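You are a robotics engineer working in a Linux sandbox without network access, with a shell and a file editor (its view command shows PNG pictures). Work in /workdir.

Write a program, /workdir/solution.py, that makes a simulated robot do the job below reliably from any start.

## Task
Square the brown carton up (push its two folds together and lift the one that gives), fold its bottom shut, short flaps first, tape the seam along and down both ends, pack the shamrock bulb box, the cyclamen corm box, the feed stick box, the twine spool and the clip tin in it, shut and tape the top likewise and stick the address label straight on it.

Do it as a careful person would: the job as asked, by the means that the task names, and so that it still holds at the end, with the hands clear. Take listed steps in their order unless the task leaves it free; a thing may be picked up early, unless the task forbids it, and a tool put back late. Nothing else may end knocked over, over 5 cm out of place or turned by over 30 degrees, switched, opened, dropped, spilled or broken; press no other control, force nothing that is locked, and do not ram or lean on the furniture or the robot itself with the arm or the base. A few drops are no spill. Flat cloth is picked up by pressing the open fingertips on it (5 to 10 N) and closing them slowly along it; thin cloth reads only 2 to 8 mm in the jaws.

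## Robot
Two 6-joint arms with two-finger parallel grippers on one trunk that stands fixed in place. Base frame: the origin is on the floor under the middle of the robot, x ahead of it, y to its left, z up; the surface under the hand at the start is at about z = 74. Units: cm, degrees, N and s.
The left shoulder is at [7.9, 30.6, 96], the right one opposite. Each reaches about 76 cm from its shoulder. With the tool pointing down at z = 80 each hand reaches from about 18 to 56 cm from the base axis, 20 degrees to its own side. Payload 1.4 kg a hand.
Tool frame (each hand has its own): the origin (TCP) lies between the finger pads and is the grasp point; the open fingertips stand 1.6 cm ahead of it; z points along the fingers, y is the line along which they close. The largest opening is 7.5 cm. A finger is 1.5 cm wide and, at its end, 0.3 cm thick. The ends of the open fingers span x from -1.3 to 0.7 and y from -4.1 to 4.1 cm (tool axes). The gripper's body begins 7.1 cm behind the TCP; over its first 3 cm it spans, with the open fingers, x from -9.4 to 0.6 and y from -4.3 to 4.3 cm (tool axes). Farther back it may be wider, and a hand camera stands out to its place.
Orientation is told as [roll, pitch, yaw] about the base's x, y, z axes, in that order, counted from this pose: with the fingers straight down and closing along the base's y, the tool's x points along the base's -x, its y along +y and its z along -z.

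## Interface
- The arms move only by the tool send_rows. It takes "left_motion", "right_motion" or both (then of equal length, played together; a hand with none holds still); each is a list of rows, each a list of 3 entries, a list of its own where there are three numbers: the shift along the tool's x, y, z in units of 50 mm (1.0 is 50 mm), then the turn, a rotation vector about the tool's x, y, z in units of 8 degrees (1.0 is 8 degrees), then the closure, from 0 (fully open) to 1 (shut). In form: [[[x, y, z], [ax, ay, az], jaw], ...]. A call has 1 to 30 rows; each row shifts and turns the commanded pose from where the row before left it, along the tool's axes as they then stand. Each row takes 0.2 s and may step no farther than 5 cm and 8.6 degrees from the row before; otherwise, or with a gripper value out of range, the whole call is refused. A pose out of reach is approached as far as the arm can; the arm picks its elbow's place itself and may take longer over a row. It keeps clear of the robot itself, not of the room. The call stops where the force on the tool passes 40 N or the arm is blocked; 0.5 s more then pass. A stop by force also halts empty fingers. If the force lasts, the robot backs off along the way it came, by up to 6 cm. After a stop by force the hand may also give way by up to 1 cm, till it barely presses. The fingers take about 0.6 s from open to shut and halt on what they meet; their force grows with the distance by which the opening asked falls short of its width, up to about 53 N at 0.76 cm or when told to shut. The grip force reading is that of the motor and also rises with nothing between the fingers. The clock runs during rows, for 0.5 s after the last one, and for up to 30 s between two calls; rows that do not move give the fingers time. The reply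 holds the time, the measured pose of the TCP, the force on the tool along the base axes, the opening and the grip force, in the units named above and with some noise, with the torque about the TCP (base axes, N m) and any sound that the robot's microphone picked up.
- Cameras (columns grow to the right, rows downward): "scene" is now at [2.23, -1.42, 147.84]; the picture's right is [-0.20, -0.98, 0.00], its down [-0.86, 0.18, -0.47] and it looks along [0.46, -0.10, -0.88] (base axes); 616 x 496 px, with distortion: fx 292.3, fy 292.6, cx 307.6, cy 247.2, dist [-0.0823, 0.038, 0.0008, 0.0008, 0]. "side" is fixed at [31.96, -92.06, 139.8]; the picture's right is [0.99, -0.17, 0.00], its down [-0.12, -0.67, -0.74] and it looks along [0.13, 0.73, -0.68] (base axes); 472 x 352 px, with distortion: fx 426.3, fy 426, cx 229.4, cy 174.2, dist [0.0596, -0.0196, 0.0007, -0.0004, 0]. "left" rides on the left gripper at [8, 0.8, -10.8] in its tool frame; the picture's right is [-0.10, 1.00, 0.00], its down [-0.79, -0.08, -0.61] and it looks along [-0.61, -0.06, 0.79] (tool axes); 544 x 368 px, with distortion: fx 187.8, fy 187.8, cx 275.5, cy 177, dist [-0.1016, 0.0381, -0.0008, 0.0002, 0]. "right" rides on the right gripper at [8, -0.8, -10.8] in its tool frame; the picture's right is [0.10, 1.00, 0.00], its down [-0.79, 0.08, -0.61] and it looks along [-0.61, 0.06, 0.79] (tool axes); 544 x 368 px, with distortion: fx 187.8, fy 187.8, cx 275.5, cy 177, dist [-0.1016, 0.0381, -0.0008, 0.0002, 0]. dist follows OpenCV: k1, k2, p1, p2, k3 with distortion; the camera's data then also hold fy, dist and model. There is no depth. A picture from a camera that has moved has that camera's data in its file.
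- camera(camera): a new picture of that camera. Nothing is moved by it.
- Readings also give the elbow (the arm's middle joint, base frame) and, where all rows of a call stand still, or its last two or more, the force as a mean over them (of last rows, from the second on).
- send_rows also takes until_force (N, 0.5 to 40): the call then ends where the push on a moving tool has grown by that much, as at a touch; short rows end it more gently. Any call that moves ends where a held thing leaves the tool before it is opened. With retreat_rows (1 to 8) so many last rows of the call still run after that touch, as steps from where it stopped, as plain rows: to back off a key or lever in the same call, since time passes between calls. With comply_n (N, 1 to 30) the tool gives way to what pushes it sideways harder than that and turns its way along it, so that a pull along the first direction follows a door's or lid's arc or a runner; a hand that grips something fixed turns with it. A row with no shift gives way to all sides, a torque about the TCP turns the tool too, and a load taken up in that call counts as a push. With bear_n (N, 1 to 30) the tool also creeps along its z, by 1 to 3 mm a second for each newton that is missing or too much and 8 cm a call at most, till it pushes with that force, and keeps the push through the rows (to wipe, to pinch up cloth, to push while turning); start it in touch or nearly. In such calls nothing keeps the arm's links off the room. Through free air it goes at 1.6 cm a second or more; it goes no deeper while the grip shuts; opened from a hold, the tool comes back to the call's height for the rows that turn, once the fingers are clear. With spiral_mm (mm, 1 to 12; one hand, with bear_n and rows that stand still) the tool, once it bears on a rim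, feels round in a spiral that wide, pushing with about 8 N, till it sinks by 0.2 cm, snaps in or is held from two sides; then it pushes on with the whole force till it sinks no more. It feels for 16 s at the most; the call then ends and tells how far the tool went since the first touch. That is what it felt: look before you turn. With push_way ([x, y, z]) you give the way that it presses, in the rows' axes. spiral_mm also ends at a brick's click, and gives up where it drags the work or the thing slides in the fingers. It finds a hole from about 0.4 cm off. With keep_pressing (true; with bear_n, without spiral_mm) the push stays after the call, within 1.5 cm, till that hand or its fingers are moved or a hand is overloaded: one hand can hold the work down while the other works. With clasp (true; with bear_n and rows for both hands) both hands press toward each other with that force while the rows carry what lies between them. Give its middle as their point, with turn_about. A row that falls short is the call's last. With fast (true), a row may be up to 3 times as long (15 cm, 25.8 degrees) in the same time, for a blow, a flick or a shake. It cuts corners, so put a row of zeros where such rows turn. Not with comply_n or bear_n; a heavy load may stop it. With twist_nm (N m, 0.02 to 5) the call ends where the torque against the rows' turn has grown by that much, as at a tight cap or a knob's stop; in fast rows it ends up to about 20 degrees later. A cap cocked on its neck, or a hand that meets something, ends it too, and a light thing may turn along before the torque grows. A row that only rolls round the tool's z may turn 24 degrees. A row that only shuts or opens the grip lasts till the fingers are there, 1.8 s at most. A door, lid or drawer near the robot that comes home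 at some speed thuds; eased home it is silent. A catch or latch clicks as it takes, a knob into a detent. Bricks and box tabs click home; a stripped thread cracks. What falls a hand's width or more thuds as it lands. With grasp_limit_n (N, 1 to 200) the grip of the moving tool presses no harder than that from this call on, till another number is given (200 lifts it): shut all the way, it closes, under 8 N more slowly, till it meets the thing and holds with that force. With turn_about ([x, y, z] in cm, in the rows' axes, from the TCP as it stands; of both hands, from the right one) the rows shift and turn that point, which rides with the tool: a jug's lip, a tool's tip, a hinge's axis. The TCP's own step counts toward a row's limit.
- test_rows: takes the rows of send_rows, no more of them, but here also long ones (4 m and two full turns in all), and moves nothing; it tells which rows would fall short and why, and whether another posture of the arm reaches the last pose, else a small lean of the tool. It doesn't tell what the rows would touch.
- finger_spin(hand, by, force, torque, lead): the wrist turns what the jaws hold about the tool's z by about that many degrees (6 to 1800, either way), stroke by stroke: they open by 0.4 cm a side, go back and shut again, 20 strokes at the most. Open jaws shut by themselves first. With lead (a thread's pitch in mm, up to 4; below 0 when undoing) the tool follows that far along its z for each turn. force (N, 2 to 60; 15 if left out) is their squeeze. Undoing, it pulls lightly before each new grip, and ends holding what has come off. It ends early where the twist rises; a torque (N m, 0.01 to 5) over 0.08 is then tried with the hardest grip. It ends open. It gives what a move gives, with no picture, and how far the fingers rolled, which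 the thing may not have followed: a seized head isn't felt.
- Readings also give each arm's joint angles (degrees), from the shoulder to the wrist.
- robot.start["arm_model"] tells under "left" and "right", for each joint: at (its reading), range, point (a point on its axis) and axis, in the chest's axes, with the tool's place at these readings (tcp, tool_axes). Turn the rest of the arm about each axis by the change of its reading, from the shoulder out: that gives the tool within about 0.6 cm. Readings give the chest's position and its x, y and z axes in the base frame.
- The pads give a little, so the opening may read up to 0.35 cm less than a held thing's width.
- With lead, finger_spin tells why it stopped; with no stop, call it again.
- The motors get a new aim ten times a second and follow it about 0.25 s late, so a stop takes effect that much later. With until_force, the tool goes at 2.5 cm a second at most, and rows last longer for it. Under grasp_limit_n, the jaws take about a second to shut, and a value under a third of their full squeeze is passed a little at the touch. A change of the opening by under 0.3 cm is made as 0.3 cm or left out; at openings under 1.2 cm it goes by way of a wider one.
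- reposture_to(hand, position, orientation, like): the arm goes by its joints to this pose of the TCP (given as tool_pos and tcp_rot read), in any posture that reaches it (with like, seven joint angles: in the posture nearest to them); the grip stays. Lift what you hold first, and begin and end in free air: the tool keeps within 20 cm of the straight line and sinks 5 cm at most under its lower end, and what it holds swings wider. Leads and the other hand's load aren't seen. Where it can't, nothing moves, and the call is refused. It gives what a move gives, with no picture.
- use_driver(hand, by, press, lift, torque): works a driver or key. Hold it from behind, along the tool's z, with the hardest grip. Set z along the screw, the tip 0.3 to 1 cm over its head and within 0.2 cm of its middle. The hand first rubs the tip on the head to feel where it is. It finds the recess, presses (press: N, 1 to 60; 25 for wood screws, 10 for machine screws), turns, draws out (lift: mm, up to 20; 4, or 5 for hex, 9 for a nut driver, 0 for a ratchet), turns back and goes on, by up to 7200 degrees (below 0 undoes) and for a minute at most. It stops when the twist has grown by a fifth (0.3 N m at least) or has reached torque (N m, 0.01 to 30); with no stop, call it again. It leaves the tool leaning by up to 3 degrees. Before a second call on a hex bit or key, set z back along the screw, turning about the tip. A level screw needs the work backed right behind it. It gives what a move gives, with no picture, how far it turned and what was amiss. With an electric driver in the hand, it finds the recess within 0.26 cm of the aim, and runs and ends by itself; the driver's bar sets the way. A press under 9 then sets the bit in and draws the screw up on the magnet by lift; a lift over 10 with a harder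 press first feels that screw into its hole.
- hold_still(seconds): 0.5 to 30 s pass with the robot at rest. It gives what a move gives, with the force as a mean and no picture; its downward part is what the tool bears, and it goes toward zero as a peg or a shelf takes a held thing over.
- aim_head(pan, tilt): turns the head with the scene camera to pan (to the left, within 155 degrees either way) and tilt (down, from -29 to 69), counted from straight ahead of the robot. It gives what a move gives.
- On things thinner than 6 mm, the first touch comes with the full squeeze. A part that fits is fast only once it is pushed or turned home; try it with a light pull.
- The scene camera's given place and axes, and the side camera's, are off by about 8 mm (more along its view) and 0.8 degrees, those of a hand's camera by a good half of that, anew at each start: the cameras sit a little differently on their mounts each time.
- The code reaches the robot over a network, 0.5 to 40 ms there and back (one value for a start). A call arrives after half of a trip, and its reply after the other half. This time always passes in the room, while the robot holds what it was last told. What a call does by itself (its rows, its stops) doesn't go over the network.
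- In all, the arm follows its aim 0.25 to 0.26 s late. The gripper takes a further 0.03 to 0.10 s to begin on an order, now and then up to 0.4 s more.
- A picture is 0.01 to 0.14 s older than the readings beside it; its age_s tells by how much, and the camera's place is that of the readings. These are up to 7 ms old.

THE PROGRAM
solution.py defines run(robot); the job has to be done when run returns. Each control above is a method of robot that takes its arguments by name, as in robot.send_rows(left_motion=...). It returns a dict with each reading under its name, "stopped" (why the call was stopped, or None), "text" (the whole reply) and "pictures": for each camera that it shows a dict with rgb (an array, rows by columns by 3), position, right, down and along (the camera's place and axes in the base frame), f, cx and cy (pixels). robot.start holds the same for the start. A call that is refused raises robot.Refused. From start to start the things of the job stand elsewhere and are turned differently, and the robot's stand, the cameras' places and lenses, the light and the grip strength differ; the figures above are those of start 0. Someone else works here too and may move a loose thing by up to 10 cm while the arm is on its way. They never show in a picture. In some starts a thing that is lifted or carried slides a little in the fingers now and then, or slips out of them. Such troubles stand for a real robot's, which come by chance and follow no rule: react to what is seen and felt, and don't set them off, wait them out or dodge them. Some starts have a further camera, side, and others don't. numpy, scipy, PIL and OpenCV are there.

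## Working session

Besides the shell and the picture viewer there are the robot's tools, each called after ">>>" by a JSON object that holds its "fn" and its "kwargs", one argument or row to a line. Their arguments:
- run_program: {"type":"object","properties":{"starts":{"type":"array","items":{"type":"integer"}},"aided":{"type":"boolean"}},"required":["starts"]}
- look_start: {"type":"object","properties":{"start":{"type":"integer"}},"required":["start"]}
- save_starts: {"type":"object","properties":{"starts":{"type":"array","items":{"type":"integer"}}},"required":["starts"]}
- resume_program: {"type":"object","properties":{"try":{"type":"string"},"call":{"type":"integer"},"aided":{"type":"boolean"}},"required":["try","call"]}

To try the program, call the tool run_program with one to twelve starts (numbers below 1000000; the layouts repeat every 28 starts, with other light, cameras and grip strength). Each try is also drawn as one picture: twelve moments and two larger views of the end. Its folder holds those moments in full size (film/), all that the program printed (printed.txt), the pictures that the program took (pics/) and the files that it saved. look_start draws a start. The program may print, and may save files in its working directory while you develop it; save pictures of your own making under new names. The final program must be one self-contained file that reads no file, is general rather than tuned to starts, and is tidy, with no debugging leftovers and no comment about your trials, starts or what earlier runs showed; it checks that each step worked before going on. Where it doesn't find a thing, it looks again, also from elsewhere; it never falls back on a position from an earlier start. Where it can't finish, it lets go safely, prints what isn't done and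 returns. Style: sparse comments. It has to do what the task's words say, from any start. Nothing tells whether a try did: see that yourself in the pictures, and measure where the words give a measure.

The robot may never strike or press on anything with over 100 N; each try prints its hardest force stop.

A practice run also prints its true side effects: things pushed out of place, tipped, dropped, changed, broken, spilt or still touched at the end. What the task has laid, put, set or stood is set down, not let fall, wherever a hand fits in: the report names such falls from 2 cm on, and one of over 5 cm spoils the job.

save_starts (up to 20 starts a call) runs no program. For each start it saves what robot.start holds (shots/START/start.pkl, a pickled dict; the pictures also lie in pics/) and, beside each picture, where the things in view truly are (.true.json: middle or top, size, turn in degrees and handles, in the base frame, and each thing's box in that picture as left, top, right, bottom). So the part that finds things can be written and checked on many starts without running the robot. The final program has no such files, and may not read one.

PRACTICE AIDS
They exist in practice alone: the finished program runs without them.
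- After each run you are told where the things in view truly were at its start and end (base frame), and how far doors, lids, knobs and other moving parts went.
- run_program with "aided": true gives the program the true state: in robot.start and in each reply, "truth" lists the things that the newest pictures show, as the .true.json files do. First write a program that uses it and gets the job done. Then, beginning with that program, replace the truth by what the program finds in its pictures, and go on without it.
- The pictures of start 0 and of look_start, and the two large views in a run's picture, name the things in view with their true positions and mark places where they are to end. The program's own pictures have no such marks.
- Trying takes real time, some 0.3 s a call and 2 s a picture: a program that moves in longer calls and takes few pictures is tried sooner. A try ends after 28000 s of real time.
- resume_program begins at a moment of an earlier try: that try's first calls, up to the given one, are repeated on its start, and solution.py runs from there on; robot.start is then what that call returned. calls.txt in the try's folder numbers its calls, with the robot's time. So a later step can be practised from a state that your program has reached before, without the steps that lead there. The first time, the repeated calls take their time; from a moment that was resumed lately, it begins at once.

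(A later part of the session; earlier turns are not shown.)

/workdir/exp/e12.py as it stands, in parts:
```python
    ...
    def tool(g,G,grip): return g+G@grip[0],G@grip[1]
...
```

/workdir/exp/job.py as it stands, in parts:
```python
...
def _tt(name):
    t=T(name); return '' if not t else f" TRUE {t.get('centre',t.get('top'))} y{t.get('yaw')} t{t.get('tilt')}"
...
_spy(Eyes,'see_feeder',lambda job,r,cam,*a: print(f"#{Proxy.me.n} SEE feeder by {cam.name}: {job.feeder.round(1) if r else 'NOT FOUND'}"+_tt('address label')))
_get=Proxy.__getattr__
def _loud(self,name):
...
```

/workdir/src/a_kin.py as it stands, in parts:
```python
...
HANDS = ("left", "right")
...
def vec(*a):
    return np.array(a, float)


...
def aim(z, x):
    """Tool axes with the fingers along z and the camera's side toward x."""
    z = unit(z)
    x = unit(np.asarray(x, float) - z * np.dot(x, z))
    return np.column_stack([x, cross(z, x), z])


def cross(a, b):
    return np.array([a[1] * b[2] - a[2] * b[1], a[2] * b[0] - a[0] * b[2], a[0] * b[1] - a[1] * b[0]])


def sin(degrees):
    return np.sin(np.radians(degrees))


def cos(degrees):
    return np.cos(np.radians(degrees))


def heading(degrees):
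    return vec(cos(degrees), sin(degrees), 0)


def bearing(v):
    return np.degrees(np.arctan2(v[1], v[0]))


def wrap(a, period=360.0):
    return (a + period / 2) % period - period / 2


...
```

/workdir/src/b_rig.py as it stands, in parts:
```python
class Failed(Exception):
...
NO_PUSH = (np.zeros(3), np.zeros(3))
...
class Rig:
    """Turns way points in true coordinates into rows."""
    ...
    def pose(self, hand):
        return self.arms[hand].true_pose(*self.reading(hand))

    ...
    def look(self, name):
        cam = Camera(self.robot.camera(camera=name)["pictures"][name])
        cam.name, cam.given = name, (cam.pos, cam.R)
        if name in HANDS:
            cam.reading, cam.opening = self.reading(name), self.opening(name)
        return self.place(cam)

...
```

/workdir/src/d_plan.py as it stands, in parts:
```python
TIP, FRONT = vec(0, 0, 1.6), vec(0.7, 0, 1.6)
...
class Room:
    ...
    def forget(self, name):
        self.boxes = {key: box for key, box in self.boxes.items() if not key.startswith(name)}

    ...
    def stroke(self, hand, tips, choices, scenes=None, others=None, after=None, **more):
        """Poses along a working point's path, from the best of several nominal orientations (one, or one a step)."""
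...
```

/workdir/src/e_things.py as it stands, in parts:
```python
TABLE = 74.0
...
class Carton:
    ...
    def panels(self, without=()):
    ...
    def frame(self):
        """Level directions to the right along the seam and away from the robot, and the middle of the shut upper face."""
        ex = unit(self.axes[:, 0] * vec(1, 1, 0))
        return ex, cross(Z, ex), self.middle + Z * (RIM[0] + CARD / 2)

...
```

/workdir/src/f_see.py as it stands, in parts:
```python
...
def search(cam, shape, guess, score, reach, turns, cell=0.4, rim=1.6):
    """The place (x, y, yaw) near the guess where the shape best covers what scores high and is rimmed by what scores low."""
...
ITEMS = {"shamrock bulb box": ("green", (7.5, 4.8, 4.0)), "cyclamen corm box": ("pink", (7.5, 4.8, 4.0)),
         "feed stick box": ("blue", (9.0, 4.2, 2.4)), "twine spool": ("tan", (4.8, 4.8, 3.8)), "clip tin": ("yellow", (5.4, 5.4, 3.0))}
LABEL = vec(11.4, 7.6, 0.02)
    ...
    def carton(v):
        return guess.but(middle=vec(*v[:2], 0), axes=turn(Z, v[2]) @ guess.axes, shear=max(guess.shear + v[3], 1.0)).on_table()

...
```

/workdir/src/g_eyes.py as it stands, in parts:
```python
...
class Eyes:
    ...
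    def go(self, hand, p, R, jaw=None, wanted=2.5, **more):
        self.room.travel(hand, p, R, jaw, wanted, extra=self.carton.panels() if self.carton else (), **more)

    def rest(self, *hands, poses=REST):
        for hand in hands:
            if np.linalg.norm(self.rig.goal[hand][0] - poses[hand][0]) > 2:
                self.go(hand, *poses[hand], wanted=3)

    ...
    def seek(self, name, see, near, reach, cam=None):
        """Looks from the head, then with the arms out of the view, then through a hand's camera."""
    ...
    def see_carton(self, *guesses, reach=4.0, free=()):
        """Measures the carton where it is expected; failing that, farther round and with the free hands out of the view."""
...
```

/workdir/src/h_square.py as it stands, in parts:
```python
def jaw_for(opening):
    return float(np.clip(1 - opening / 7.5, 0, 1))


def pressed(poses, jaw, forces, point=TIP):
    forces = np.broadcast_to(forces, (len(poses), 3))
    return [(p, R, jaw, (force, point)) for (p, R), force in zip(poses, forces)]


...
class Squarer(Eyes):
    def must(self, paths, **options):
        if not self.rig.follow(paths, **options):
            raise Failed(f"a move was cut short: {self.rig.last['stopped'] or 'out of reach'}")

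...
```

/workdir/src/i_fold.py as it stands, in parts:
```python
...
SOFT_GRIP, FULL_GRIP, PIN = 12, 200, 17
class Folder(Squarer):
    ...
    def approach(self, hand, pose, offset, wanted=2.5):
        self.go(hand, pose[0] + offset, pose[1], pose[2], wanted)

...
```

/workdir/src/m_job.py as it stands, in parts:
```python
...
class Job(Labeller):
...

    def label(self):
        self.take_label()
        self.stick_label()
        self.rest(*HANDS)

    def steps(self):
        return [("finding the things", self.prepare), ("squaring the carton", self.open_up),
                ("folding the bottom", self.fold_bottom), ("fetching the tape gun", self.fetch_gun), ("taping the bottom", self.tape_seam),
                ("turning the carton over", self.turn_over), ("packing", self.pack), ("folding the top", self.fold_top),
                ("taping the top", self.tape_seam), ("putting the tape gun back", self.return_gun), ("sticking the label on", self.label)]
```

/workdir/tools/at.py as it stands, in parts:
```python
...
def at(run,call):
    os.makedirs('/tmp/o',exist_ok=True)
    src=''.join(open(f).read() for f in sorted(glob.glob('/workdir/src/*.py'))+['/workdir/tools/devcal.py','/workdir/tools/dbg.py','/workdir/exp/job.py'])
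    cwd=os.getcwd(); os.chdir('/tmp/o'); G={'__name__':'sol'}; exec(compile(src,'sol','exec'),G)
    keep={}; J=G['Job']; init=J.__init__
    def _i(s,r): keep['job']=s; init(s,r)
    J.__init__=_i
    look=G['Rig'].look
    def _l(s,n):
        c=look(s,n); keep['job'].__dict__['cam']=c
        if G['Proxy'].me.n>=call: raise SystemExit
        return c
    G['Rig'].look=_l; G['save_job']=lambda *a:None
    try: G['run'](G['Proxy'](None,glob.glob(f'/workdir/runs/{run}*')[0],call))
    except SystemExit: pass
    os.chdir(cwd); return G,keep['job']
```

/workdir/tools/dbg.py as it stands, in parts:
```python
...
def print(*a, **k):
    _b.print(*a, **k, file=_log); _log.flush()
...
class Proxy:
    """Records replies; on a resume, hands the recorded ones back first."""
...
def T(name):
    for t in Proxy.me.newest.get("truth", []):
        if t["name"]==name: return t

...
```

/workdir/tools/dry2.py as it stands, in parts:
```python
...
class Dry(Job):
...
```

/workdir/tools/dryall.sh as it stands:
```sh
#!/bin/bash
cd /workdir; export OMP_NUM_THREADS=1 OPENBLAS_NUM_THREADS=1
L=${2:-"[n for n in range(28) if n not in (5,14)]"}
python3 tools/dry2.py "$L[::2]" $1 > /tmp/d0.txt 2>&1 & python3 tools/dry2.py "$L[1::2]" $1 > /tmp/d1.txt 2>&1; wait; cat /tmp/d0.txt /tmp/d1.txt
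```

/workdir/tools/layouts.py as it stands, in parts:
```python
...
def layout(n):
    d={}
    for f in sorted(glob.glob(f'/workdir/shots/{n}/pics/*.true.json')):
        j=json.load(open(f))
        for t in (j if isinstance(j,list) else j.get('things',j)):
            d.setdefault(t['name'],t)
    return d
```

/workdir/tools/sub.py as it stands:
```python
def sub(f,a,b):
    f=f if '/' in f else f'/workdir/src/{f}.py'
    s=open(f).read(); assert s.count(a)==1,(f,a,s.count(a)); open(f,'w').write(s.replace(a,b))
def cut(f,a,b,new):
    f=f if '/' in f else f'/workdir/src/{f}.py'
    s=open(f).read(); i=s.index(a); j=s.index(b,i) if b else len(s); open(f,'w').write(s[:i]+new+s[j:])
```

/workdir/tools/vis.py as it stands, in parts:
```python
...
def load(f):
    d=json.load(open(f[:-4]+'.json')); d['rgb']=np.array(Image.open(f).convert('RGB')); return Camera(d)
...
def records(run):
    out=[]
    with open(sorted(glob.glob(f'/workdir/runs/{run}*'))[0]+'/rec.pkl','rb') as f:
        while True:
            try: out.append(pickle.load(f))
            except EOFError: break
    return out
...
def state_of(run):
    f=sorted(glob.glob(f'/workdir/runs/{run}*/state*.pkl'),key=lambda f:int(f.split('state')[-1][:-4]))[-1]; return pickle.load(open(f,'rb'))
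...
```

```bash
cd /workdir && cat > /tmp/e.py <<'E'
exec(open('/workdir/tools/sub.py').read())
open('/workdir/src/l_label.py','w').write('''

def held_label(R, way):
    """In the tool's frame, the normal, width and length of a label that leaves the jaws toward a bearing."""
    normal = R[:, 1] * np.sign(R[2, 1])
    return R.T @ aim(cross(heading(way + 90), normal), normal)


class Labeller(Packer):
    def take_label(self):
        """Pinches the label's free end and draws it off the feeder. Gives its axes in the tool."""
        rig = self.rig
        self.seek("label", self.see_feeder, self.feeder, 12)
        way = heading(self.feeder[2])
        tip = vec(*self.feeder[:2], TABLE + 7.5) - way * (LABEL[0] / 2 - 1.8)
        choices = [aim(way * cos(13) - Z * sin(13), cross(Z, way) * side) for side in (1, -1)]
        tips = [tip - way * 4, tip, tip - way * 10 + Z * 3]
        poses = self.room.stroke("left", tips, choices, [self.carton.panels()] * 3, opening=3.4, stiff=(3, 1.5, 20), skip=("feeder",), other=())
        p, R = poses[1]
        self.go("left", *poses[0], 0.55, 2)
        self.must({"left": [(p, R), ()]}, step=1)
        self.must({"left": [(p + 0.6 * (p - rig.pose("left")[0]),), ()]})
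        self.must({"left": [(None, None, 1)]}, grasp_limit_n=FULL_GRIP)
        hold = held_label(rig.pose("left")[1], self.feeder[2])
        self.must({"left": [(p - way * 3 + Z * 0.4,), poses[2]]}, step=0.6)
        self.must({"left": [(poses[2][0] + Z * 12,)]}, step=1)
        self.room.held["left"] = np.array([hold @ (n, w, s) for w in (-3.8, 3.8) for s in (2, 7, 11) for n in (-s / 3, 0)])
        self.room.forget("feeder label")
        return hold

    def lay_label(self, line, hold):
        """Lines the label up by eye, sets its far end on the carton and rolls it down."""
        rig, ex = self.rig, self.carton.frame()[0]
        slope, pinch = aim(ex * cos(25) - Z * sin(25), Z), TIP
        for _ in range(3):
            R = slope @ hold.T
            self.go("left", line - ex * 2 + Z * 10.5 - R @ pinch, R)
            p, R = rig.pose("left")
            along = R @ hold[:, 2]
            seen = find_label(rig.look("scene"), p + R @ pinch, bearing(along), np.degrees(np.arcsin(-along[2])), 23)
            if seen is None:
                raise Failed("the label is not in the hand")
            pinch, hold = R.T @ (seen[0] - p), held_label(R, seen[1])
            if abs(wrap(seen[1] - bearing(ex))) < 4:
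                break
        R = slope @ hold.T
        arc = [(-2, 10), (-2, 5.6)] + [(5.7 - 9.5 * cos(a), 9.5 * sin(a) + 0.2) for a in (28, 20, 12, 6, 2)]
        self.must({"left": [(line + ex * s + Z * z - R @ pinch, R) for s, z in arc]}, step=0.5)

    def press_label(self, line):
        """The right fingertips dab the label down from its far end, then wipe back over it while the left ones steady the carton."""
        rig, room = self.rig, self.room
        ex, ey, top = self.carton.frame()
        choices = [aim(-ex * sin(a) - Z * cos(a), Z * side) for a in (35, 20) for side in (1, -1)]
        poses = room.stroke("right", [line + ex * s for s in (3.5, 1, -1.8, -4.8, 5.3)], choices, [self.carton.panels()] * 5,
                            opening=3.5, stiff=(20, 0.5, 20), other=())
        dabs = pressed(poses, jaw_for(3.5), -Z * 7)
        self.approach("right", dabs[0], Z * 4 + ex * 2, 1.5)
        self.must({"right": [dabs[0][:3], dabs[0], ()]}, step=0.8)
        p, R = rig.goal["left"][:2]
        self.must({"left": [(p, R, 0.9)]})
        room.held["left"] = np.zeros((0, 3))
        self.must({"left": [(p - ex * 4,), (p - ex * 7 + Z * 3,)]}, step=0.5)
        R = aim(ex * cos(40) - Z * sin(40), ey * np.sign(R[:, 0] @ ey))
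        p = top - ex * 10 + ey * 4.5 - R @ TIP
        self.must({"left": [(p + Z * 3, R, 1), (p,), (p, R, 1, (-Z * 12, TIP))]}, step=1)
        for before, dab in zip(dabs, dabs[1:-1]):
            self.must({"right": [(before[0] + Z * 1.5, None, None, NO_PUSH), (dab[0] + Z * 1.5, dab[1]), dab[:3], dab, ()]}, step=0.8)
        self.must({"right": [(*dabs[-1][:3], (ex * 3 - Z * 7, TIP))]}, step=0.4)
        self.must({"right": [dabs[-1][:3] + (NO_PUSH,), (dabs[-1][0] + Z * 5 + ex * 5,)], "left": [(p, R, 1, NO_PUSH), (p + Z * 4 - ex * 3,)]}, step=1)

    def label(self):
        _, ey, top = self.see_carton(free=HANDS).frame()
        self.lay_label(top - ey * 4.3, self.take_label())
        self.press_label(top - ey * 4.3)
        self.rest(*HANDS)
        ex, ey, top = self.see_carton().frame()
        seen = find_label(self.rig.look("scene"), top - ey * 4.3 - ex * 3.9, bearing(ex))
        if seen is None or abs(wrap(seen[1] - bearing(ex))) > 8:
            raise Failed("the label does not lie straight on the carton")
''')
cut('m_job','    def label(self):','    def steps','')
sub('/workdir/exp/job.py','_get=Proxy.__getattr__','''_fl=find_label
def find_label(cam,pinch,way,*a):
    r=_fl(cam,pinch,way,*a); print(f"#{Proxy.me.n} SEE label expected {pinch.round(1)} {way:.1f}: "+(f"{r[0].round(1)} {r[1]:.1f}" if r else 'NOT FOUND')+_tt('address label')); return r
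_get=Proxy.__getattr__''')
E
python3 /tmp/e.py; cat > tools/inhand.py <<'E'
exec(open('/workdir/tools/vis.py').read())
# things' centres in the tool frame while they are held: prints the changes
for run in sys.argv[1:]:
    rs=records(run); rig=Rig(type('F',(),{'start':rs[0][2]})); st=state_of(run)
    for h in HANDS: rig.arms[h].errors=st['rig']['arms'][h]['errors']
    seqs=[]; cur={}
    for i,r in enumerate(rs):
        if r[0]!='send_rows': continue
        rig.last=r[2]
        for h in HANDS:
            p,R=rig.pose(h); o=rig.opening(h); name=None
            if r[2][h+'_gripper_force']>6 and o>1:
                c=[(np.linalg.norm(np.array(t['centre'])-p),t['name'],t) for t in r[2].get('truth',[]) if t['name'] in ITEMS or t['name']=='red tape gun']
                if c and min(c)[0]<9: _,name,t=min(c)
            if name:
                if cur.get(h) is None or cur[h][0]!=name: cur[h]=[name,[]]; seqs.append(cur[h])
                cur[h][1].append((i,R.T@(t['centre']-p),o))
            else: cur[h]=None
    print(run)
    for name,s in seqs:
        v=np.array([x[1] for x in s]); print('  ',name[:12],s[0][0],s[-1][0],'first',v[0].round(1),'steps',' '.join(f'{d:.1f}' for d in np.linalg.norm(v-v[0],axis=1)[1:]),'o',s[0][2],s[-1][2])
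E
python3 tools/inhand.py 099_start0 099_start1 099_start2 099_start7 098_start4
```

```text
099_start0
   twine spool 52 56 first [ 0.3 -0.1  1.2] steps 0.2 0.5 0.8 0.7 o 4.7 4.7
   feed stick b 62 65 first [-0.5 -0.1  1.7] steps 0.1 0.5 0.5 o 4.14 4.14
   cyclamen cor 71 74 first [-0.5 -0.2  1.7] steps 0.1 0.3 0.3 o 4.7 4.7
   red tape gun 170 174 first [-4.4  2.   4.8] steps 0.6 0.5 0.5 0.5 o 2.18 2.18
   red tape gun 214 235 first [ 6.1 -1.5  1.8] steps 0.3 1.4 1.3 1.6 1.4 1.2 1.2 1.2 1.2 1.2 1.1 1.1 1.0 0.8 1.1 1.2 1.2 0.5 1.4 1.1 0.7 o 2.18 2.18
   twine spool 296 300 first [1.4 0.3 0. ] steps 0.1 0.7 0.5 0.7 o 4.68 4.68
   feed stick b 309 312 first [ 0.5 -0.2  1.1] steps 0.1 0.2 0.1 o 4.12 4.12
   feed stick b 321 325 first [-0.1 -1.1  1.3] steps 0.1 1.3 1.3 1.2 o 4.14 4.12
   shamrock bul 333 336 first [-0.4 -0.3  1.3] steps 0.2 0.3 0.3 o 4.68 4.68
   shamrock bul 345 349 first [-0.1 -1.   1.4] steps 0.1 1.1 1.1 1.2 o 4.7 4.68
   clip tin 358 361 first [ 0.2 -0.2  0.7] steps 0.1 0.3 0.4 o 5.24 5.24
   clip tin 369 373 first [-0.4 -1.   0.7] steps 0.3 1.2 1.3 1.6 o 5.18 5.14
   cyclamen cor 382 385 first [-0.4 -0.2  1.4] steps 0.1 0.2 0.2 o 4.72 4.72
   cyclamen cor 394 398 first [-0.5 -0.9  1.7] steps 0.2 1.2 1.4 1.4 o 4.72 4.72
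   red tape gun 453 474 first [ 5.9 -1.6  1.6] steps 0.4 1.2 1.3 1.4 1.3 1.2 1.2 1.2 1.2 1.4 1.5 1.4 1.3 1.2 1.3 1.5 1.4 0.9 0.4 0.5 0.4 o 2.18 2.18
   red tape gun 484 488 first [-3.3  1.7  4.4] steps 0.4 0.7 0.6 0.7 o 2.18 2.18
099_start1
   cyclamen cor 53 56 first [-0.3 -0.9  1.6] steps 0.1 1.0 1.0 o 4.68 4.7
   red tape gun 177 181 first [-4.6  1.7  4.6] steps 0.3 1.3 1.2 1.3 o 2.18 2.18
   red tape gun 219 240 first [ 6.9 -1.1  1.4] steps 0.2 1.0 1.3 1.5 1.3 1.3 1.3 1.3 1.2 1.2 1.2 1.1 1.2 1.1 1.2 1.1 1.1 0.8 0.2 0.2 0.1 o 2.18 2.18
   shamrock bul 304 307 first [ 0.1 -0.8  1.2] steps 0.1 0.9 1.0 o 4.72 4.72
   shamrock bul 316 320 first [ 0.8 -0.2  1.1] steps 0.1 1.5 1.7 1.7 o 4.77 4.77
   cyclamen cor 332 337 first [ 0.9 -0.3  0.4] steps 0.1 0.7 1.7 1.8 2.0 o 4.72 4.72
   feed stick b 345 348 first [ 0.7 -0.7  1.1] steps 0.1 0.7 0.7 o 4.14 4.14
   feed stick b 357 361 first [ 0.7 -0.2  0.8] steps 0.2 1.5 1.3 1.2 o 4.14 4.14
   clip tin 369 372 first [0.5 0.3 0.8] steps 0.1 1.0 1.1 o 5.25 5.25
   clip tin 381 385 first [1.2 0.1 0.1] steps 0.1 1.3 1.0 1.0 o 5.25 5.25
   twine spool 406 410 first [ 1.5 -0.7  0.4] steps 0.2 1.1 1.7 1.7 o 4.7 4.7
   twine spool 418 422 first [ 0.9 -0.3  0.9] steps 0.1 1.5 1.2 1.3 o 4.7 4.7
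   red tape gun 505 526 first [ 6.4 -1.   1.4] steps 0.2 1.2 1.3 1.5 1.2 1.3 1.3 1.3 1.3 1.4 1.3 1.1 1.2 1.1 1.2 1.2 1.2 0.7 0.2 0.1 0.1 o 2.18 2.18
   red tape gun 536 540 first [-4.4  1.1  4.6] steps 0.3 1.1 1.0 1.0 o 2.18 2.18
099_start2
   cyclamen cor 53 56 first [-0.   0.4  1.7] steps 0.1 1.1 1.1 o 4.74 4.74
   twine spool 64 67 first [0.8 0.3 1. ] steps 0.1 1.0 0.8 o 4.68 4.68
   red tape gun 165 169 first [-3.9  2.2  4.1] steps 0.3 1.2 1.2 1.1 o 2.19 2.19
   red tape gun 211 234 first [ 6.  -1.1  1.5] steps 0.8 1.3 1.1 1.3 1.1 1.1 1.1 1.1 1.1 1.0 0.8 0.7 0.7 0.6 0.6 0.8 0.8 1.3 1.4 1.3 1.7 1.5 0.9 o 2.19 2.19
099_start7
   cyclamen cor 53 56 first [0.6 0.4 1.4] steps 0.3 0.4 0.4 o 4.83 4.78
   red tape gun 154 158 first [-4.6  2.2  5.1] steps 0.3 0.6 0.7 0.4 o 2.19 2.19
   red tape gun 196 219 first [ 6.5 -1.7  1.5] steps 0.2 1.0 0.9 0.7 0.8 0.8 0.8 0.8 0.8 0.9 0.9 1.0 0.9 1.0 1.0 0.8 1.1 1.2 1.2 0.6 0.2 0.2 0.3 o 2.19 2.19
098_start4
   clip tin 52 55 first [-0.2  0.   0.7] steps 0.2 0.3 0.4 o 5.28 5.28
   red tape gun 151 155 first [-4.4  2.4  5.1] steps 0.2 1.0 1.1 1.1 o 2.17 2.17
   red tape gun 195 216 first [ 6.1 -1.6  1.6] steps 0.3 1.1 1.1 1.0 1.0 0.9 0.9 0.9 0.9 0.8 0.8 0.8 0.7 0.7 1.1 1.1 1.1 0.4 0.3 0.1 0.0 o 2.17 2.17
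   clip tin 276 280 first [0.8 0.1 0.8] steps 0.1 0.5 0.4 0.4 o 5.25 5.25
   feed stick b 288 291 first [-0.3 -0.1  0.8] steps 0.2 0.4 0.3 o 4.15 4.15
   feed stick b 300 304 first [0.3 0.2 1.2] steps 0.1 0.4 0.4 0.4 o 4.09 4.09
   shamrock bul 312 315 first [-0.3 -0.1  1.1] steps 0.2 0.5 0.6 o 4.7 4.7
   shamrock bul 324 328 first [0.1 0.2 1.5] steps 0.1 0.7 0.6 0.5 o 4.81 4.81
   cyclamen cor 336 339 first [-0.4 -0.2  1.4] steps 0.1 0.5 0.5 o 4.73 4.73
   cyclamen cor 348 352 first [0.4 0.2 1.5] steps 0.1 0.6 0.3 0.4 o 4.7 4.7
   twine spool 361 364 first [ 0.  -0.2  0.8] steps 0.2 0.3 0.2 o 4.73 4.73
   twine spool 372 376 first [-0.   0.1  1.4] steps 0.1 0.3 0.2 0.3 o 4.7 4.73
   red tape gun 444 465 first [ 6.2 -1.5  1.5] steps 0.3 1.2 1.0 0.8 1.0 0.8 0.8 0.8 0.8 0.8 0.8 0.8 0.7 0.6 0.9 1.0 0.9 0.3 0.2 0.2 0.1 o 2.17 2.17
   red tape gun 475 479 first [-4.2  1.6  4.6] steps 0.3 1.3 1.1 1.3 o 2.17 2.17
```

```bash
cd /workdir && cat tools/dry2.py; cat tools/dry_more.py | head -40
```

```text
"""Kinematic dry run of the whole job with ideal perception: dry2.py layouts [-v] [upto step]"""
import sys,time,traceback
exec(open('/workdir/tools/vis.py').read())
TB=pickle.load(open('/workdir/tools/tables.pkl','rb'))
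GUNS={1:(53.9,-45,-4),2:(61,-69,-14),9:(50,-55,7),13:(50,-69,10),20:(47,-73,29),23:(49,-53,29),4:(50,-49,10),5:(50,-49,10),14:(50,-49,10)}
import os
if os.path.exists('/workdir/tools/guns.txt'): GUNS.update({int(l.split()[0]):tuple(map(float,l.split()[1:4])) for l in open('/workdir/tools/guns.txt')})
V='-v' in sys.argv
class Fake:
    def __init__(s,start): s.start=dict(start); s.at={}; s.rows=0; s.calls=0
    def send_rows(s,**k):
        r=dict(J.rig.last); r.update(stopped=None,text=''); s.calls+=1
        for h in HANDS:
            if h+'_motion' in k:
                p,R=s.at.get(h) or J.rig.cmd[h]; p=p.copy()
                for d,w,j in k[h+'_motion']:
                    p=p+R@np.array(d)*5; R=R@from_rotvec(np.array(w)*8)
                s.at[h]=(p,R); r[h+'_tool_pos']=p; r[h+'_tcp_rot']=to_rpy(R); r[h+'_opening']=max(7.5*(1-j),J.width if j==1 else 0); n=len(k[h+'_motion'])
        s.rows+=n; return r
    def hold_still(s,seconds): return J.rig.last
    def aim_head(s,pan,tilt): return J.rig.last
def where():
    return '/'.join([f.name for f in traceback.extract_stack() if f.filename=='<string>' and f.name not in ('must','follow','travel','stroke','approach','roll','go','<genexpr>','<listcomp>','play')][-2:])
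def flag(kind,v):
    k=(STEP,where(),kind); FL[k]=max(FL.get(k,0),v)
class Dry(Job):
    width=0
    def survey(s):
        L=layout(N); tb=TB[N][0].copy(); tb[1]={12:30,27:35}.get(N,tb[1]); s.table=tb=np.round(tb/5)*5; fl=true_flat(N); s.carton=lying_carton(fl,heading(fl[2]),2)
        po=poster_box(TB[N][1] if N in (1,2,9,13,20,23) else vec(tb[0]+43,tb[1]-60,0))
        s.room.boxes={"table":table_box(*tb,8),"poster":Box(po.middle+po.axes[:,0],po.axes,po.half*2+(3,2,2))}
        t=L['address label']; s.feeder=vec(*t['centre'][:2],t['yaw']+90); s.room.boxes.update(feeder_boxes(s.feeder,7.5))
        g=vec(*fl[:2],0)+heading(fl[2])*43+heading(fl[2]+90)*5
        s.gun=vec(*GUNS.get(N,(min(g[0],60),g[1],np.clip(fl[2]+100,-15,29)))); s.room.boxes.update(gun_boxes(s.gun))
        for k in ITEMS: s.note(Item(k,L[k]['centre'],L[k]['yaw'],ITEMS[k][1]))
        s.rest(*HANDS,poses=ASIDE)
    def seek(s,name,*a): s.width=ITEMS[name][1][1] if name in ITEMS else 2.3
    def see_gun(s,*a): return True
    def see_carton(s,*g,**k): s.carton=g[0] if g else s.carton; return s.carton
    def relay(s,item,*a):
        Job.relay(s,item,*a); NOTE.append(f"{item.name[:2]}>{s.items[item.name].middle[0]:.0f},{s.items[item.name].middle[1]:.0f}")
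exec(open('/workdir/tools/dry_more.py').read())
Rig.look=lambda s,n:None
_stroke=Room.stroke
def stroke(s,hand,*a,**k):
    r=_stroke(s,hand,*a,**k)
    if s.cost>CT and 'opening_place' not in where() and 'drag' not in where(): flag('cost'+hand[0],s.cost)
    return r
Room.stroke=stroke; CT=12
_play=Rig.play
def play(s,tracks,options):
    for h,t in tracks.items():
        for p,R,j,push in t[::2]+t[-1:]:
            c=s.arms[h].command(p,R,push); r=reachable(h,*c,push[1]); e=np.linalg.norm(rotvec(c[1].T@r[1]))+5*np.linalg.norm(c[0]+c[1]@push[1]-r[0]-r[1]@push[1])
            if e>4: flag('reach'+h[0],e)
            pts=np.vstack([*hand_points(round(max(7.5*(1-j),0),1)),J.room.held[h]])@R.T+p
            for k,b in J.room.boxes.items():
                d=b.distance(pts).min()
                if d<0.1 and k!='table' and not (k.startswith('gun') and 'gun' in where()) and not (k.startswith('feeder l') and 'label' in where()) and not (k.startswith('item') and (where().endswith('drag') or np.linalg.norm((b.middle-p)[:2])<2.5 or where().endswith(('stow','stow/release')))): flag('hit'+h[0]+' '+k.replace('item ','')[:8],0.3-d)
    return _play(s,tracks,options)
Rig.play=play
upto=int(sys.argv[2]) if len(sys.argv)>2 and sys.argv[2].isdigit() else 99
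for N in eval(sys.argv[1]):
    fake=Fake(pickle.load(open(f'/workdir/shots/{N}/start.pkl','rb'))); J=Dry(fake); FL={}; NOTE=[]; t0=time.time(); err=''
    try:
        for STEP,(name,f) in enumerate(J.steps()[:upto]): f(); NOTE+=['|'] if STEP==1 else []
    except Exception as e: err=f'FAIL {STEP} {e} '+'/'.join(f.name for f in traceback.extract_tb(e.__traceback__)[1:]) if isinstance(e,Failed) else traceback.format_exc()
    print(f"{N}: r{J.roll_spot} s{J.spot} p{J.pack_spot} {' '.join(NOTE)} {time.time()-t0:.0f}s",err)
    if FL: print('    ','; '.join(f"{k[0]}:{k[1]} {k[2]} {v:.{1 if v<5 else 0}f}" for k,v in FL.items()),flush=True)
import warnings; warnings.simplefilter('ignore')
_path=Room.path
def path(s,hand,q0,q1,gap,wanted):
    try: return _path(s,hand,q0,q1,gap,wanted)
    except Failed:
        for q in (q0,q1):
            p,R=chain(hand,q)[2:]; pts=np.vstack([*hand_points(7.5*(1-J.rig.goal[hand][2]))])@R.T+p
            near=sorted((b.distance(pts).min().round(1),k) for k,b in list(s.boxes.items())+[(f'c{i}',b) for i,b in enumerate(J.carton.panels())])[:2]
            print('   path',hand,q.round(),p.round(),round(gap(q),1),[(float(a),b) for a,b in near])
        raise
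Room.path=path

def slide(s,there): NOTE.append(f"slide{(there.middle-s.carton.middle)[:2].round()}{bearing(there.axes[:,0])-bearing(s.carton.axes[:,0]):.0f}"); Job.slide(s,there)
Dry.slide=slide

def drag(s,item):
    r=Job.drag(s,item); NOTE.append(f"drag-{item.name[:2]}{(s.items[item.name].middle-item.middle)[:2].round()}" if r else f"nodrag-{item.name[:2]}"); return r
Dry.drag=drag

def DBG(*a): NOTE.append(str(np.round(a,1)))

def _ot(s,flat,left,right,hover):
    s.must({"left":[left],"right":[(right[0][0]+flat.axes[:,0]*3,)]+right[1:]}); s.must({"right":[(right[3][0]+flat.axes[:,0]*4,right[3][1],1,NO_PUSH)]}); NOTE.append(f"[r{to_rpy(right[0][1])[2]:.0f} l{to_rpy(left[1])[2]:.0f}]")
Dry.crack=_ot

def _st(s,near,angles,free=()): return s.see_carton(lying_carton(near.wall(0)[0],near.axes[:,0],angles[0]))
Dry.roller_height=lambda s:-1
def _la(s,hand,name,see,near): s.width=ITEMS[name][1][1] if name in ITEMS else 2.3
Dry.look_again=_la
Dry.see_tube=_st
_tf=Job.take_flap
def _take_flap(s,pose): s.width=0.35; _tf(s,pose)
Dry.take_flap=_take_flap
_carry=Job.carry
def _c(s,place,way,roll=0,lift=1.2):
    s.width=0; _carry(s,place,way,roll,lift); NOTE.append('R' if roll else 'd')
Dry.carry=_c
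def _stand_see(s,*g,**k):
    s.carton=g[0] if g else s.carton; return s.carton
_pose=Rig.pose
```

```bash
cd /workdir && cat >> tools/dry_more.py <<'E'

def find_label(cam,pinch,way,*a): return pinch,way
_roll=Job.roll
def _r(s,steps,brace=None): _roll(s,steps,brace); return 3
Dry.roll=_r
E
time tools/dryall.sh 99 2>&1 | cut -c1-330
```

```text
Still running in the background as job /tmp/bash_jobs.1000/8478378567fa (pid 17445).
```

```bash
cat /tmp/bash_jobs.1000/8478378567fa/stdout | sed -E 's/r\[[^]]*\] s\[[^]]*\] p\[[^]]*\] //' | cut -c1-260
```

```text
0: tw>34,11 fe>39,4 cy>56,11 [r-59 l26] | d R d d d R R d sh>34,14 fe>36,4 cy>36,6 d 54s 
     2:carry/clasp_plan costr 13; 4:carry/clasp_plan costr 46; 4:tape_seam/hold_shut reachr 7; 4:tape_seam/take_gun reachr 6; 5:carry/clasp_plan costr 46; 5:carry/clasp_plan costl 29; 5:_c/carry hitl feeder l 0.3; 5:_c/carry hitl shamrock 0.7; 5:_c/carry hitl 
2: cy>39,6 tw>39,18 [r-67 l58] | d R d d d R R d cy>42,6 fe>42,6 sh>42,6 cl>39,4 d 42s 
     4:carry/clasp_plan costr 53; 4:tape_seam/hold_shut reachr 5; 4:tape_seam/take_gun reachr 4.5; 5:carry/clasp_plan costr 52; 5:carry/clasp_plan costl 18; 5:_c/carry hitl feeder l 0.3; 5:_c/carry hitl cyclamen 0.7; 8:carry/clasp_plan costr 52; 8:tape_seam/ho
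4: cl>34,21 slide[-8.  0.]0 [r-60 l25] | d R d d d R R d fe>36,4 sh>36,4 cy>36,6 tw>34,4 d 51s 
     1:squaring_cost/cracking costr 48; 4:carry/clasp_plan costr 46; 4:tape_seam/hold_shut reachr 7; 4:tape_seam/take_gun reachr 6; 5:carry/clasp_plan costr 46; 8:carry/clasp_plan costr 43; 8:hold_shut/pinch_poses costl 13; 8:tape_seam/hold_shut reachr 6; 8:ta
7: cy>52,14 [r-60 l65] | d R d d d R R d sh>39,18 fe>42,4 tw>39,4 cy>42,6 cl>39,4 d 41s 
     4:carry/clasp_plan costr 53; 4:tape_seam/hold_shut reachr 5; 4:tape_seam/take_gun reachr 4.5; 5:carry/clasp_plan costr 52; 5:carry/clasp_plan costl 25; 5:_c/carry hitl feeder 0.3; 5:_c/carry hitl feeder l 0.3; 5:_c/carry hitl feed sti 0.8; 5:_c/carry hitl
9: sh>29,14 slide[-3.  4.]-17 [r-60 l0] | d R d d d R R d cy>32,1 tw>29,-2 cl>29,-2 d 45s 
     1:squaring_cost/cracking costr 17; 2:carry/clasp_plan costl 15; 4:carry/clasp_plan costr 46; 4:tape_seam/hold_shut reachr 7; 4:tape_seam/take_gun reachr 6; 5:carry/clasp_plan costr 46; 5:_c/carry hitl feed sti 0.8; 5:carry/clasp_plan costl 17; 5:_c/carry 
11: sh>34,8 [r-49 l61] | d R d d d R R d fe>36,-2 cl>34,-4 drag-cy[-5.  0.] d 42s 
     2:carry/clasp_plan costl 20; 2:_c/carry hitl feeder l 0.7; 4:carry/clasp_plan costr 46; 4:tape_seam/hold_shut reachr 7; 4:tape_seam/take_gun reachr 6; 5:carry/clasp_plan costr 46; 5:carry/clasp_plan costl 37; 5:_c/carry hitl feeder 0.8; 5:_c/carry hitl fe
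13: tw>34,1 sh>36,11 slide[-8.  0.]0 [r-70 l55] | d R d d d R R d cl>34,-4 fe>36,-4 drag-cy[-12.  -0.] cy>36,-4 d 48s 
     1:squaring_cost/bracing costl 65; 1:squaring_cost/cracking costr 53; 4:carry/clasp_plan costr 38; 4:_c/carry reachr 4.2; 4:tape_seam/hold_shut reachr 8; 4:tape_seam/take_gun reachr 8; 5:carry/clasp_plan costr 38; 5:carry/clasp_plan costl 17; 5:_c/carry hi
16: cy>29,4 [r-60 l65] | d R d d d R R d sh>32,-4 cl>29,-6 d 39s 
     2:carry/clasp_plan costl 12; 4:carry/clasp_plan costr 53; 4:tape_seam/hold_shut reachr 6; 4:tape_seam/take_gun reachr 6; 5:carry/clasp_plan costr 51; 5:carry/clasp_plan costl 25; 5:_c/carry hitl feeder 0.3; 5:_c/carry hitl feeder l 0.9; 8:carry/clasp_plan
18: sh>39,6 slide[-2. -0.]-14 [r-60 l65] | d R d d d R R d sh>42,6 tw>39,4 cy>42,6 fe>42,4 cl>39,4 d 44s 
     1:squaring_cost/cracking costr 28; 4:carry/clasp_plan costr 53; 4:tape_seam/hold_shut reachr 5; 4:tape_seam/take_gun reachr 4.6; 5:carry/clasp_plan costr 52; 5:carry/clasp_plan costl 24; 5:_c/carry hitl feeder 0.3; 5:_c/carry hitl feeder l 0.3; 5:_c/carry
20: sh>29,-2 cy>42,-6 slide[-3. -1.]-23 [r-60 l24] | d R d d d R R d sh>32,-6 drag-cl[-4.  3.] cl>29,-9 d 51s 
     1:squaring_cost/cracking costr 73; 1:square/bracing costl 15; 1:open_up/square hitl cyclamen 0.8; 1:square/_ot hitl cyclamen 0.8; 1:square/raise_tube hitl cyclamen 0.8; 2:carry/clasp_plan costr 23; 2:carry/clasp_plan costl 14; 2:_c/carry hitl feeder l 0.9
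22: drag-cy[-4. -3.] cy>44,8 [r-60 l51] | d R d d d R R d fe>34,-9 sh>29,-6 cl>29,-14 d 45s 
     1:square/bracing costl 14; 4:carry/clasp_plan costr 72; 4:tape_seam/hold_shut reachr 7; 4:tape_seam/take_gun reachr 7; 5:carry/clasp_plan costr 70; 5:_c/carry hitl cyclamen 1.3; 5:carry/clasp_plan costl 40; 5:_c/carry hitl feeder 0.3; 5:_c/carry hitl feed
24: cy>29,28 [r-62 l23] | d R d d d R R d cl>26,-9 fe>24,-4 d 45s 
     2:carry/clasp_plan costl 18; 4:carry/clasp_plan costr 56; 4:tape_seam/hold_shut reachr 6; 4:tape_seam/take_gun reachr 5; 5:carry/clasp_plan costr 55; 5:carry/clasp_plan costl 38; 5:_c/carry hitl feeder 1.5; 5:_c/carry hitl feeder l 0.9; 6:pack/pick reachr
26: fe>39,16 [r-60 l50] | d R d d d R R d tw>29,-2 cy>29,1 cl>29,-2 d 44s 
     2:carry/clasp_plan costl 13; 4:carry/clasp_plan costr 46; 4:tape_seam/hold_shut reachr 7; 4:tape_seam/take_gun reachr 6; 5:carry/clasp_plan costr 46; 5:carry/clasp_plan costl 16; 5:_c/carry hitl feeder 0.3; 5:_c/carry hitl feeder l 0.3; 5:_c/carry hitl sh
1: cy>42,16 slide[-5. -0.]17 [r-60 l-0] | d R d d d R R d sh>32,4 fe>32,4 cl>29,4 drag-tw[-1.  8.] tw>29,4 d 61s 
     1:squaring_cost/bracing costl 44; 2:_c/carry hitl feeder l 0.4; 4:carry/clasp_plan costr 46; 4:tape_seam/hold_shut reachr 7; 4:tape_seam/take_gun reachr 6; 5:carry/clasp_plan costr 46; 5:_c/carry hitl cyclamen 0.5; 5:carry/clasp_plan costl 19; 8:carry/cla
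   path left [ 40. -11. 105.  67.  -5.  14.] [ 26.  46. 102.] 14.6 [(29.7, 'table'), (51.6, 'c0')]
   path left [ -37.   55.  115.  -61.   40. -103.] [55.  3. 82.] 0.4 [(0.4, 'c11'), (0.4, 'c2')]
   path left [ 40. -11. 105.  67.  -5.  14.] [ 26.  46. 102.] 14.6 [(29.7, 'table'), (51.6, 'c0')]
   path left [ -37.   55.  115.  -61.   40. -103.] [55.  3. 82.] 0.4 [(0.4, 'c11'), (0.4, 'c2')]
   path left [ 40. -11. 105.  67.  -5.  14.] [ 26.  46. 102.] 14.6 [(29.7, 'table'), (51.6, 'c0')]
   path left [ -37.   55.  115.  -61.   40. -103.] [55.  3. 82.] 0.4 [(0.4, 'c11'), (0.4, 'c2')]
3: cy>42,8 [r-58 l2] | d R d d d R R d tw>39,4 fe>42,6 sh>42,8 cl>39,4 d 70s FAIL 10 no free way for the left arm label/take_label/go/travel/path/path/path/path/path/path
     2:_c/carry hitl feeder l 0.4; 4:carry/clasp_plan costr 53; 4:tape_seam/hold_shut reachr 5; 4:tape_seam/take_gun reachr 5; 5:carry/clasp_plan costr 52; 5:carry/clasp_plan costl 32; 5:_c/carry hitl feeder l 0.3; 5:_c/carry hitl cyclamen 1.9; 6:pack/rest hit
6: cy>29,16 slide[-1. -0.]-9 [r-50 l10] | d R d d d R R d sh>32,-2 cl>29,-4 d 38s 
     2:carry/clasp_plan costr 36; 4:carry/clasp_plan costr 72; 4:tape_seam/hold_shut reachr 7; 4:tape_seam/take_gun reachr 6; 5:carry/clasp_plan costr 70; 5:carry/clasp_plan costl 27; 5:_c/carry hitl feeder 0.3; 5:_c/carry hitl feeder l 0.6; 5:_c/carry hitl fe
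8: fe>36,8 slide[-6. -1.]-13 [r-50 l10] | d R d d d R R d cy>36,4 sh>36,4 cl>34,4 d 40s 
     1:squaring_cost/cracking costr 29; 4:carry/clasp_plan costr 46; 4:tape_seam/hold_shut reachr 7; 4:tape_seam/take_gun reachr 6; 5:carry/clasp_plan costr 46; 5:carry/clasp_plan costl 29; 5:_c/carry hitl feeder l 0.4; 5:_c/carry hitl feed sti 1.1; 5:_c/carry
10: nodrag-cy fe>44,14 nodrag-cy fe>44,14 nodrag-cy fe>44,14 nodrag-cy fe>44,14 nodrag-cy fe>44,14 nodrag-cy fe>44,14 nodrag-cy fe>44,14 nodrag-cy fe>44,14 nodrag-cy fe>44,14 nodrag-cy fe>44,14 nodrag-cy fe>44,14 nodrag-cy fe>44,14 19s FAIL 1 the work place co
     1:squaring_cost/bracing costl 116; 1:squaring_cost/cracking costr 46
12: sh>42,26 2s FAIL 1 no place was found to set the cyclamen corm box open_up/clear/shift_one/relay/relay
15: sh>34,18 slide[-9.  3.]22 [r-60 l-0] | d R d d d R R d fe>36,4 cy>36,4 tw>34,4 d 54s 
     1:squaring_cost/bracing costl 156; 1:squaring_cost/cracking costr 44; 4:carry/clasp_plan costr 46; 4:tape_seam/hold_shut reachr 7; 4:tape_seam/take_gun reachr 6; 5:carry/clasp_plan costr 46; 5:carry/clasp_plan costl 14; 5:_c/carry hitl feeder 0.3; 5:_c/ca
17: slide[-2. -1.]-15 [r-50 l10] | d R d d d R R d cl>29,-2 tw>29,-2 drag-cy[-5. -0.] cy>29,-2 d 41s 
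     1:squaring_cost/cracking costr 20; 2:carry/clasp_plan costr 27; 4:carry/clasp_plan costr 68; 4:tape_seam/hold_shut reachr 6; 4:tape_seam/take_gun reachr 6; 5:carry/clasp_plan costr 65; 5:carry/clasp_plan costl 34; 5:_c/carry hitl feeder 0.3; 5:_c/carry hi
19: tw>34,4 [r-79 l46] | d R d d d R R d sh>36,4 cy>36,4 fe>36,4 cl>34,4 d 40s 
     2:_c/carry hitl feeder l 0.2; 4:carry/clasp_plan costr 46; 4:tape_seam/hold_shut reachr 7; 4:tape_seam/take_gun reachr 6; 5:carry/clasp_plan costr 46; 5:carry/clasp_plan costl 16; 8:carry/clasp_plan costr 43; 8:hold_shut/pinch_poses costl 13; 8:tape_seam/
21: sh>34,18 slide[-8.  0.]0 [r-81 l44] | d R d d d R R d fe>36,4 cy>36,4 cl>34,4 d 43s 
     1:squaring_cost/bracing costl 115; 1:squaring_cost/cracking costr 26; 2:fold_bottom/fold_short reachr 4.2; 4:carry/clasp_plan costr 46; 4:tape_seam/hold_shut reachr 7; 4:tape_seam/take_gun reachr 6; 5:carry/clasp_plan costr 46; 5:carry/clasp_plan costl 17
23: cy>29,18 slide[-1. -0.]-9 [r-50 l10] | d R d d d R R d sh>32,4 tw>29,4 cl>29,4 d 47s 
     1:squaring_cost/cracking costr 20; 2:_c/carry hitl feeder l 0.5; 4:carry/clasp_plan costr 46; 4:tape_seam/hold_shut reachr 7; 4:tape_seam/take_gun reachr 6; 5:carry/clasp_plan costr 46; 5:carry/clasp_plan costl 14; 5:_c/carry hitl feed sti 1.2; 8:carry/cl
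25: cl>34,4 slide[-1.  4.]-10 [r-50 l60] | d R d d d R R d fe>34,14 tw>34,4 drag-sh[-5.  0.] sh>36,4 drag-cy[-15.   5.] cy>36,4 d 50s 
     1:squaring_cost/cracking costr 30; 4:carry/clasp_plan costr 46; 4:tape_seam/hold_shut reachr 7; 4:tape_seam/take_gun reachr 6; 5:carry/clasp_plan costr 46; 5:carry/clasp_plan costl 36; 5:_c/carry hitl feeder 0.3; 5:_c/carry hitl feeder l 0.3; 5:_c/carry h
27: [r-59 l67] | d R d d d R R d fe>39,18 sh>42,6 tw>39,4 cl>39,4 drag-cy[-5.  0.] cy>42,8 d 47s 
     1:open_up/square hitl shamrock 0.3; 1:square/_ot hitl shamrock 0.3; 1:square/raise_tube hitl shamrock 0.3; 4:carry/clasp_plan costr 53; 4:tape_seam/hold_shut reachr 5; 4:tape_seam/take_gun reachr 4.7; 5:carry/clasp_plan costr 52; 5:carry/clasp_plan costl 
```

```bash
cd /workdir; cat > /tmp/f.py <<'E'
import re,sys
L=(open('/tmp/d0.txt').read()+open('/tmp/d1.txt').read()).split('\n')
pat=sys.argv[1]
for l in L:
    if re.match(r'\d+:',l): n=l.split(':')[0]; head=re.findall(r'\[[^]]*\]',l)[:3]
    elif l.startswith('     '):
        f=[x.strip() for x in l.split(';') if re.search(pat,x.strip())]
        if f: print(n,'; '.join(f).replace('_c/carry','c').replace('carry/clasp_plan','cp'))
E
python3 /tmp/f.py '^10:'; echo; python3 /tmp/f.py 'hit'; python3 - <<'E'
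exec(open('/workdir/tools/vis.py').read())
TB=pickle.load(open('/workdir/tools/tables.pkl','rb'))
print(' '.join(f"{n}:({layout(n)['address label']['centre'][0]:.0f},{layout(n)['address label']['centre'][1]:.0f},{layout(n)['address label']['yaw']+90:.0f}|{TB[n][0][0]:.0f})" for n in range(28) if n not in (5,14)))
E
```

```text
0 10:label/take_label costl 13; 10:label/press_label reachr 6; 10:label/rest reachr 6
2 10:label/press_label reachr 6; 10:label/rest reachr 6
4 10:label/press_label reachr 6; 10:label/rest reachr 6
7 10:label/press_label reachr 6; 10:label/rest reachr 6
9 10:label/press_label reachr 6; 10:label/rest reachr 6
11 10:label/press_label reachr 6; 10:label/rest reachr 6
13 10:label/take_label costl 20; 10:label/press_label reachr 4.9; 10:label/rest reachr 4.4
16 10:label/press_label reachr 6; 10:label/rest reachr 6
18 10:label/press_label reachr 6; 10:label/rest reachr 6
20 10:label/press_label reachr 6; 10:label/rest reachr 6
22 10:label/press_label reachr 7; 10:label/rest reachr 6
24 10:label/press_label reachr 6; 10:label/rest reachr 6
26 10:label/press_label reachr 6; 10:label/rest reachr 6
1 10:label/press_label reachr 6; 10:label/rest reachr 6
6 10:label/press_label reachr 7; 10:label/rest reachr 6
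8 10:label/press_label reachr 6; 10:label/rest reachr 6
15 10:label/press_label reachr 6; 10:label/rest reachr 6
17 10:label/press_label reachr 6; 10:label/rest reachr 6
19 10:label/press_label reachr 6; 10:label/rest reachr 6
21 10:label/press_label reachr 6; 10:label/rest reachr 6
23 10:label/press_label reachr 6; 10:label/rest reachr 6
25 10:label/press_label reachr 6; 10:label/rest reachr 6
27 10:label/press_label reachr 6; 10:label/rest reachr 6

0 5:c hitl feeder l 0.3; 5:c hitl shamrock 0.7; 5:c hitl twine sp 1.8; 6:pack/rest hitl twine sp 0.8
2 5:c hitl feeder l 0.3; 5:c hitl cyclamen 0.7
7 5:c hitl feeder 0.3; 5:c hitl feeder l 0.3; 5:c hitl feed sti 0.8; 5:c hitl cyclamen 0.6
9 5:c hitl feed sti 0.8; 5:c hitl feeder 0.4; 5:c hitl feeder l 0.3
11 2:c hitl feeder l 0.7; 5:c hitl feeder 0.8; 5:c hitl feeder l 1.1; 5:c hitl cyclamen 2.2
13 5:c hitl feeder 0.3; 5:c hitl feeder l 0.3; 5:c hitl clip tin 1.1
16 5:c hitl feeder 0.3; 5:c hitl feeder l 0.9
18 5:c hitl feeder 0.3; 5:c hitl feeder l 0.3; 5:c hitl shamrock 1.3; 5:c hitl cyclamen 0.8; 6:relay/pick hitl shamrock 0.9
20 1:open_up/square hitl cyclamen 0.8; 1:square/_ot hitl cyclamen 0.8; 1:square/raise_tube hitl cyclamen 0.8; 2:c hitl feeder l 0.9; 5:c hitl feeder 0.3; 5:c hitl feeder l 0.6; 5:c hitl twine sp 0.7; 5:c hitr gun hand 0.2
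22 5:c hitl cyclamen 1.3; 5:c hitl feeder 0.3; 5:c hitl feeder l 0.9
24 5:c hitl feeder 1.5; 5:c hitl feeder l 0.9
26 5:c hitl feeder 0.3; 5:c hitl feeder l 0.3; 5:c hitl shamrock 0.5
1 2:c hitl feeder l 0.4; 5:c hitl cyclamen 0.5
3 2:c hitl feeder l 0.4; 5:c hitl feeder l 0.3; 5:c hitl cyclamen 1.9; 6:pack/rest hitl cyclamen 1.0
6 5:c hitl feeder 0.3; 5:c hitl feeder l 0.6; 5:c hitl feed sti 1.0; 5:c hitl twine sp 0.7
8 5:c hitl feeder l 0.4; 5:c hitl feed sti 1.1; 5:c hitl cyclamen 1.8; 6:pack/rest hitl cyclamen 0.5
15 5:c hitl feeder 0.3; 5:c hitl feeder l 0.3
17 5:c hitl feeder 0.3; 5:c hitl feeder l 0.4; 5:c hitl cyclamen 1.3; 5:c hitl shamrock 1.4
19 2:c hitl feeder l 0.2
21 5:c hitl feeder l 0.3; 5:c hitl feed sti 1.3; 5:c hitl twine sp 0.2
23 2:c hitl feeder l 0.5; 5:c hitl feed sti 1.2
25 5:c hitl feeder 0.3; 5:c hitl feeder l 0.3; 5:c hitl shamrock 1.8
27 1:open_up/square hitl shamrock 0.3; 1:square/_ot hitl shamrock 0.3; 1:square/raise_tube hitl shamrock 0.3; 5:c hitl shamrock 0.3; 5:c hitl feeder l 0.3
0:(63,-5,-11|30) 1:(55,17,23|25) 2:(68,-2,-23|35) 3:(65,4,5|36) 4:(59,14,0|30) 6:(58,-3,5|24) 7:(64,4,0|36) 8:(60,9,-5|29) 9:(53,9,-8|24) 10:(54,-1,6|25) 11:(53,8,6|30) 12:(62,4,3|35) 13:(59,-6,0|30) 15:(58,9,0|29) 16:(54,4,0|25) 17:(56,-1,-2|24) 18:(62,6,9|35) 19:(64,8,-4|29) 20:(55,-7,-4|24) 21:(61,6,-7|29) 22:(54,-1,0|25) 23:(56,13,-15|24) 24:(53,3,-22|21) 25:(55,5,-11|29) 26:(54,9,0|25) 27:(60,4,-2|35)
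```

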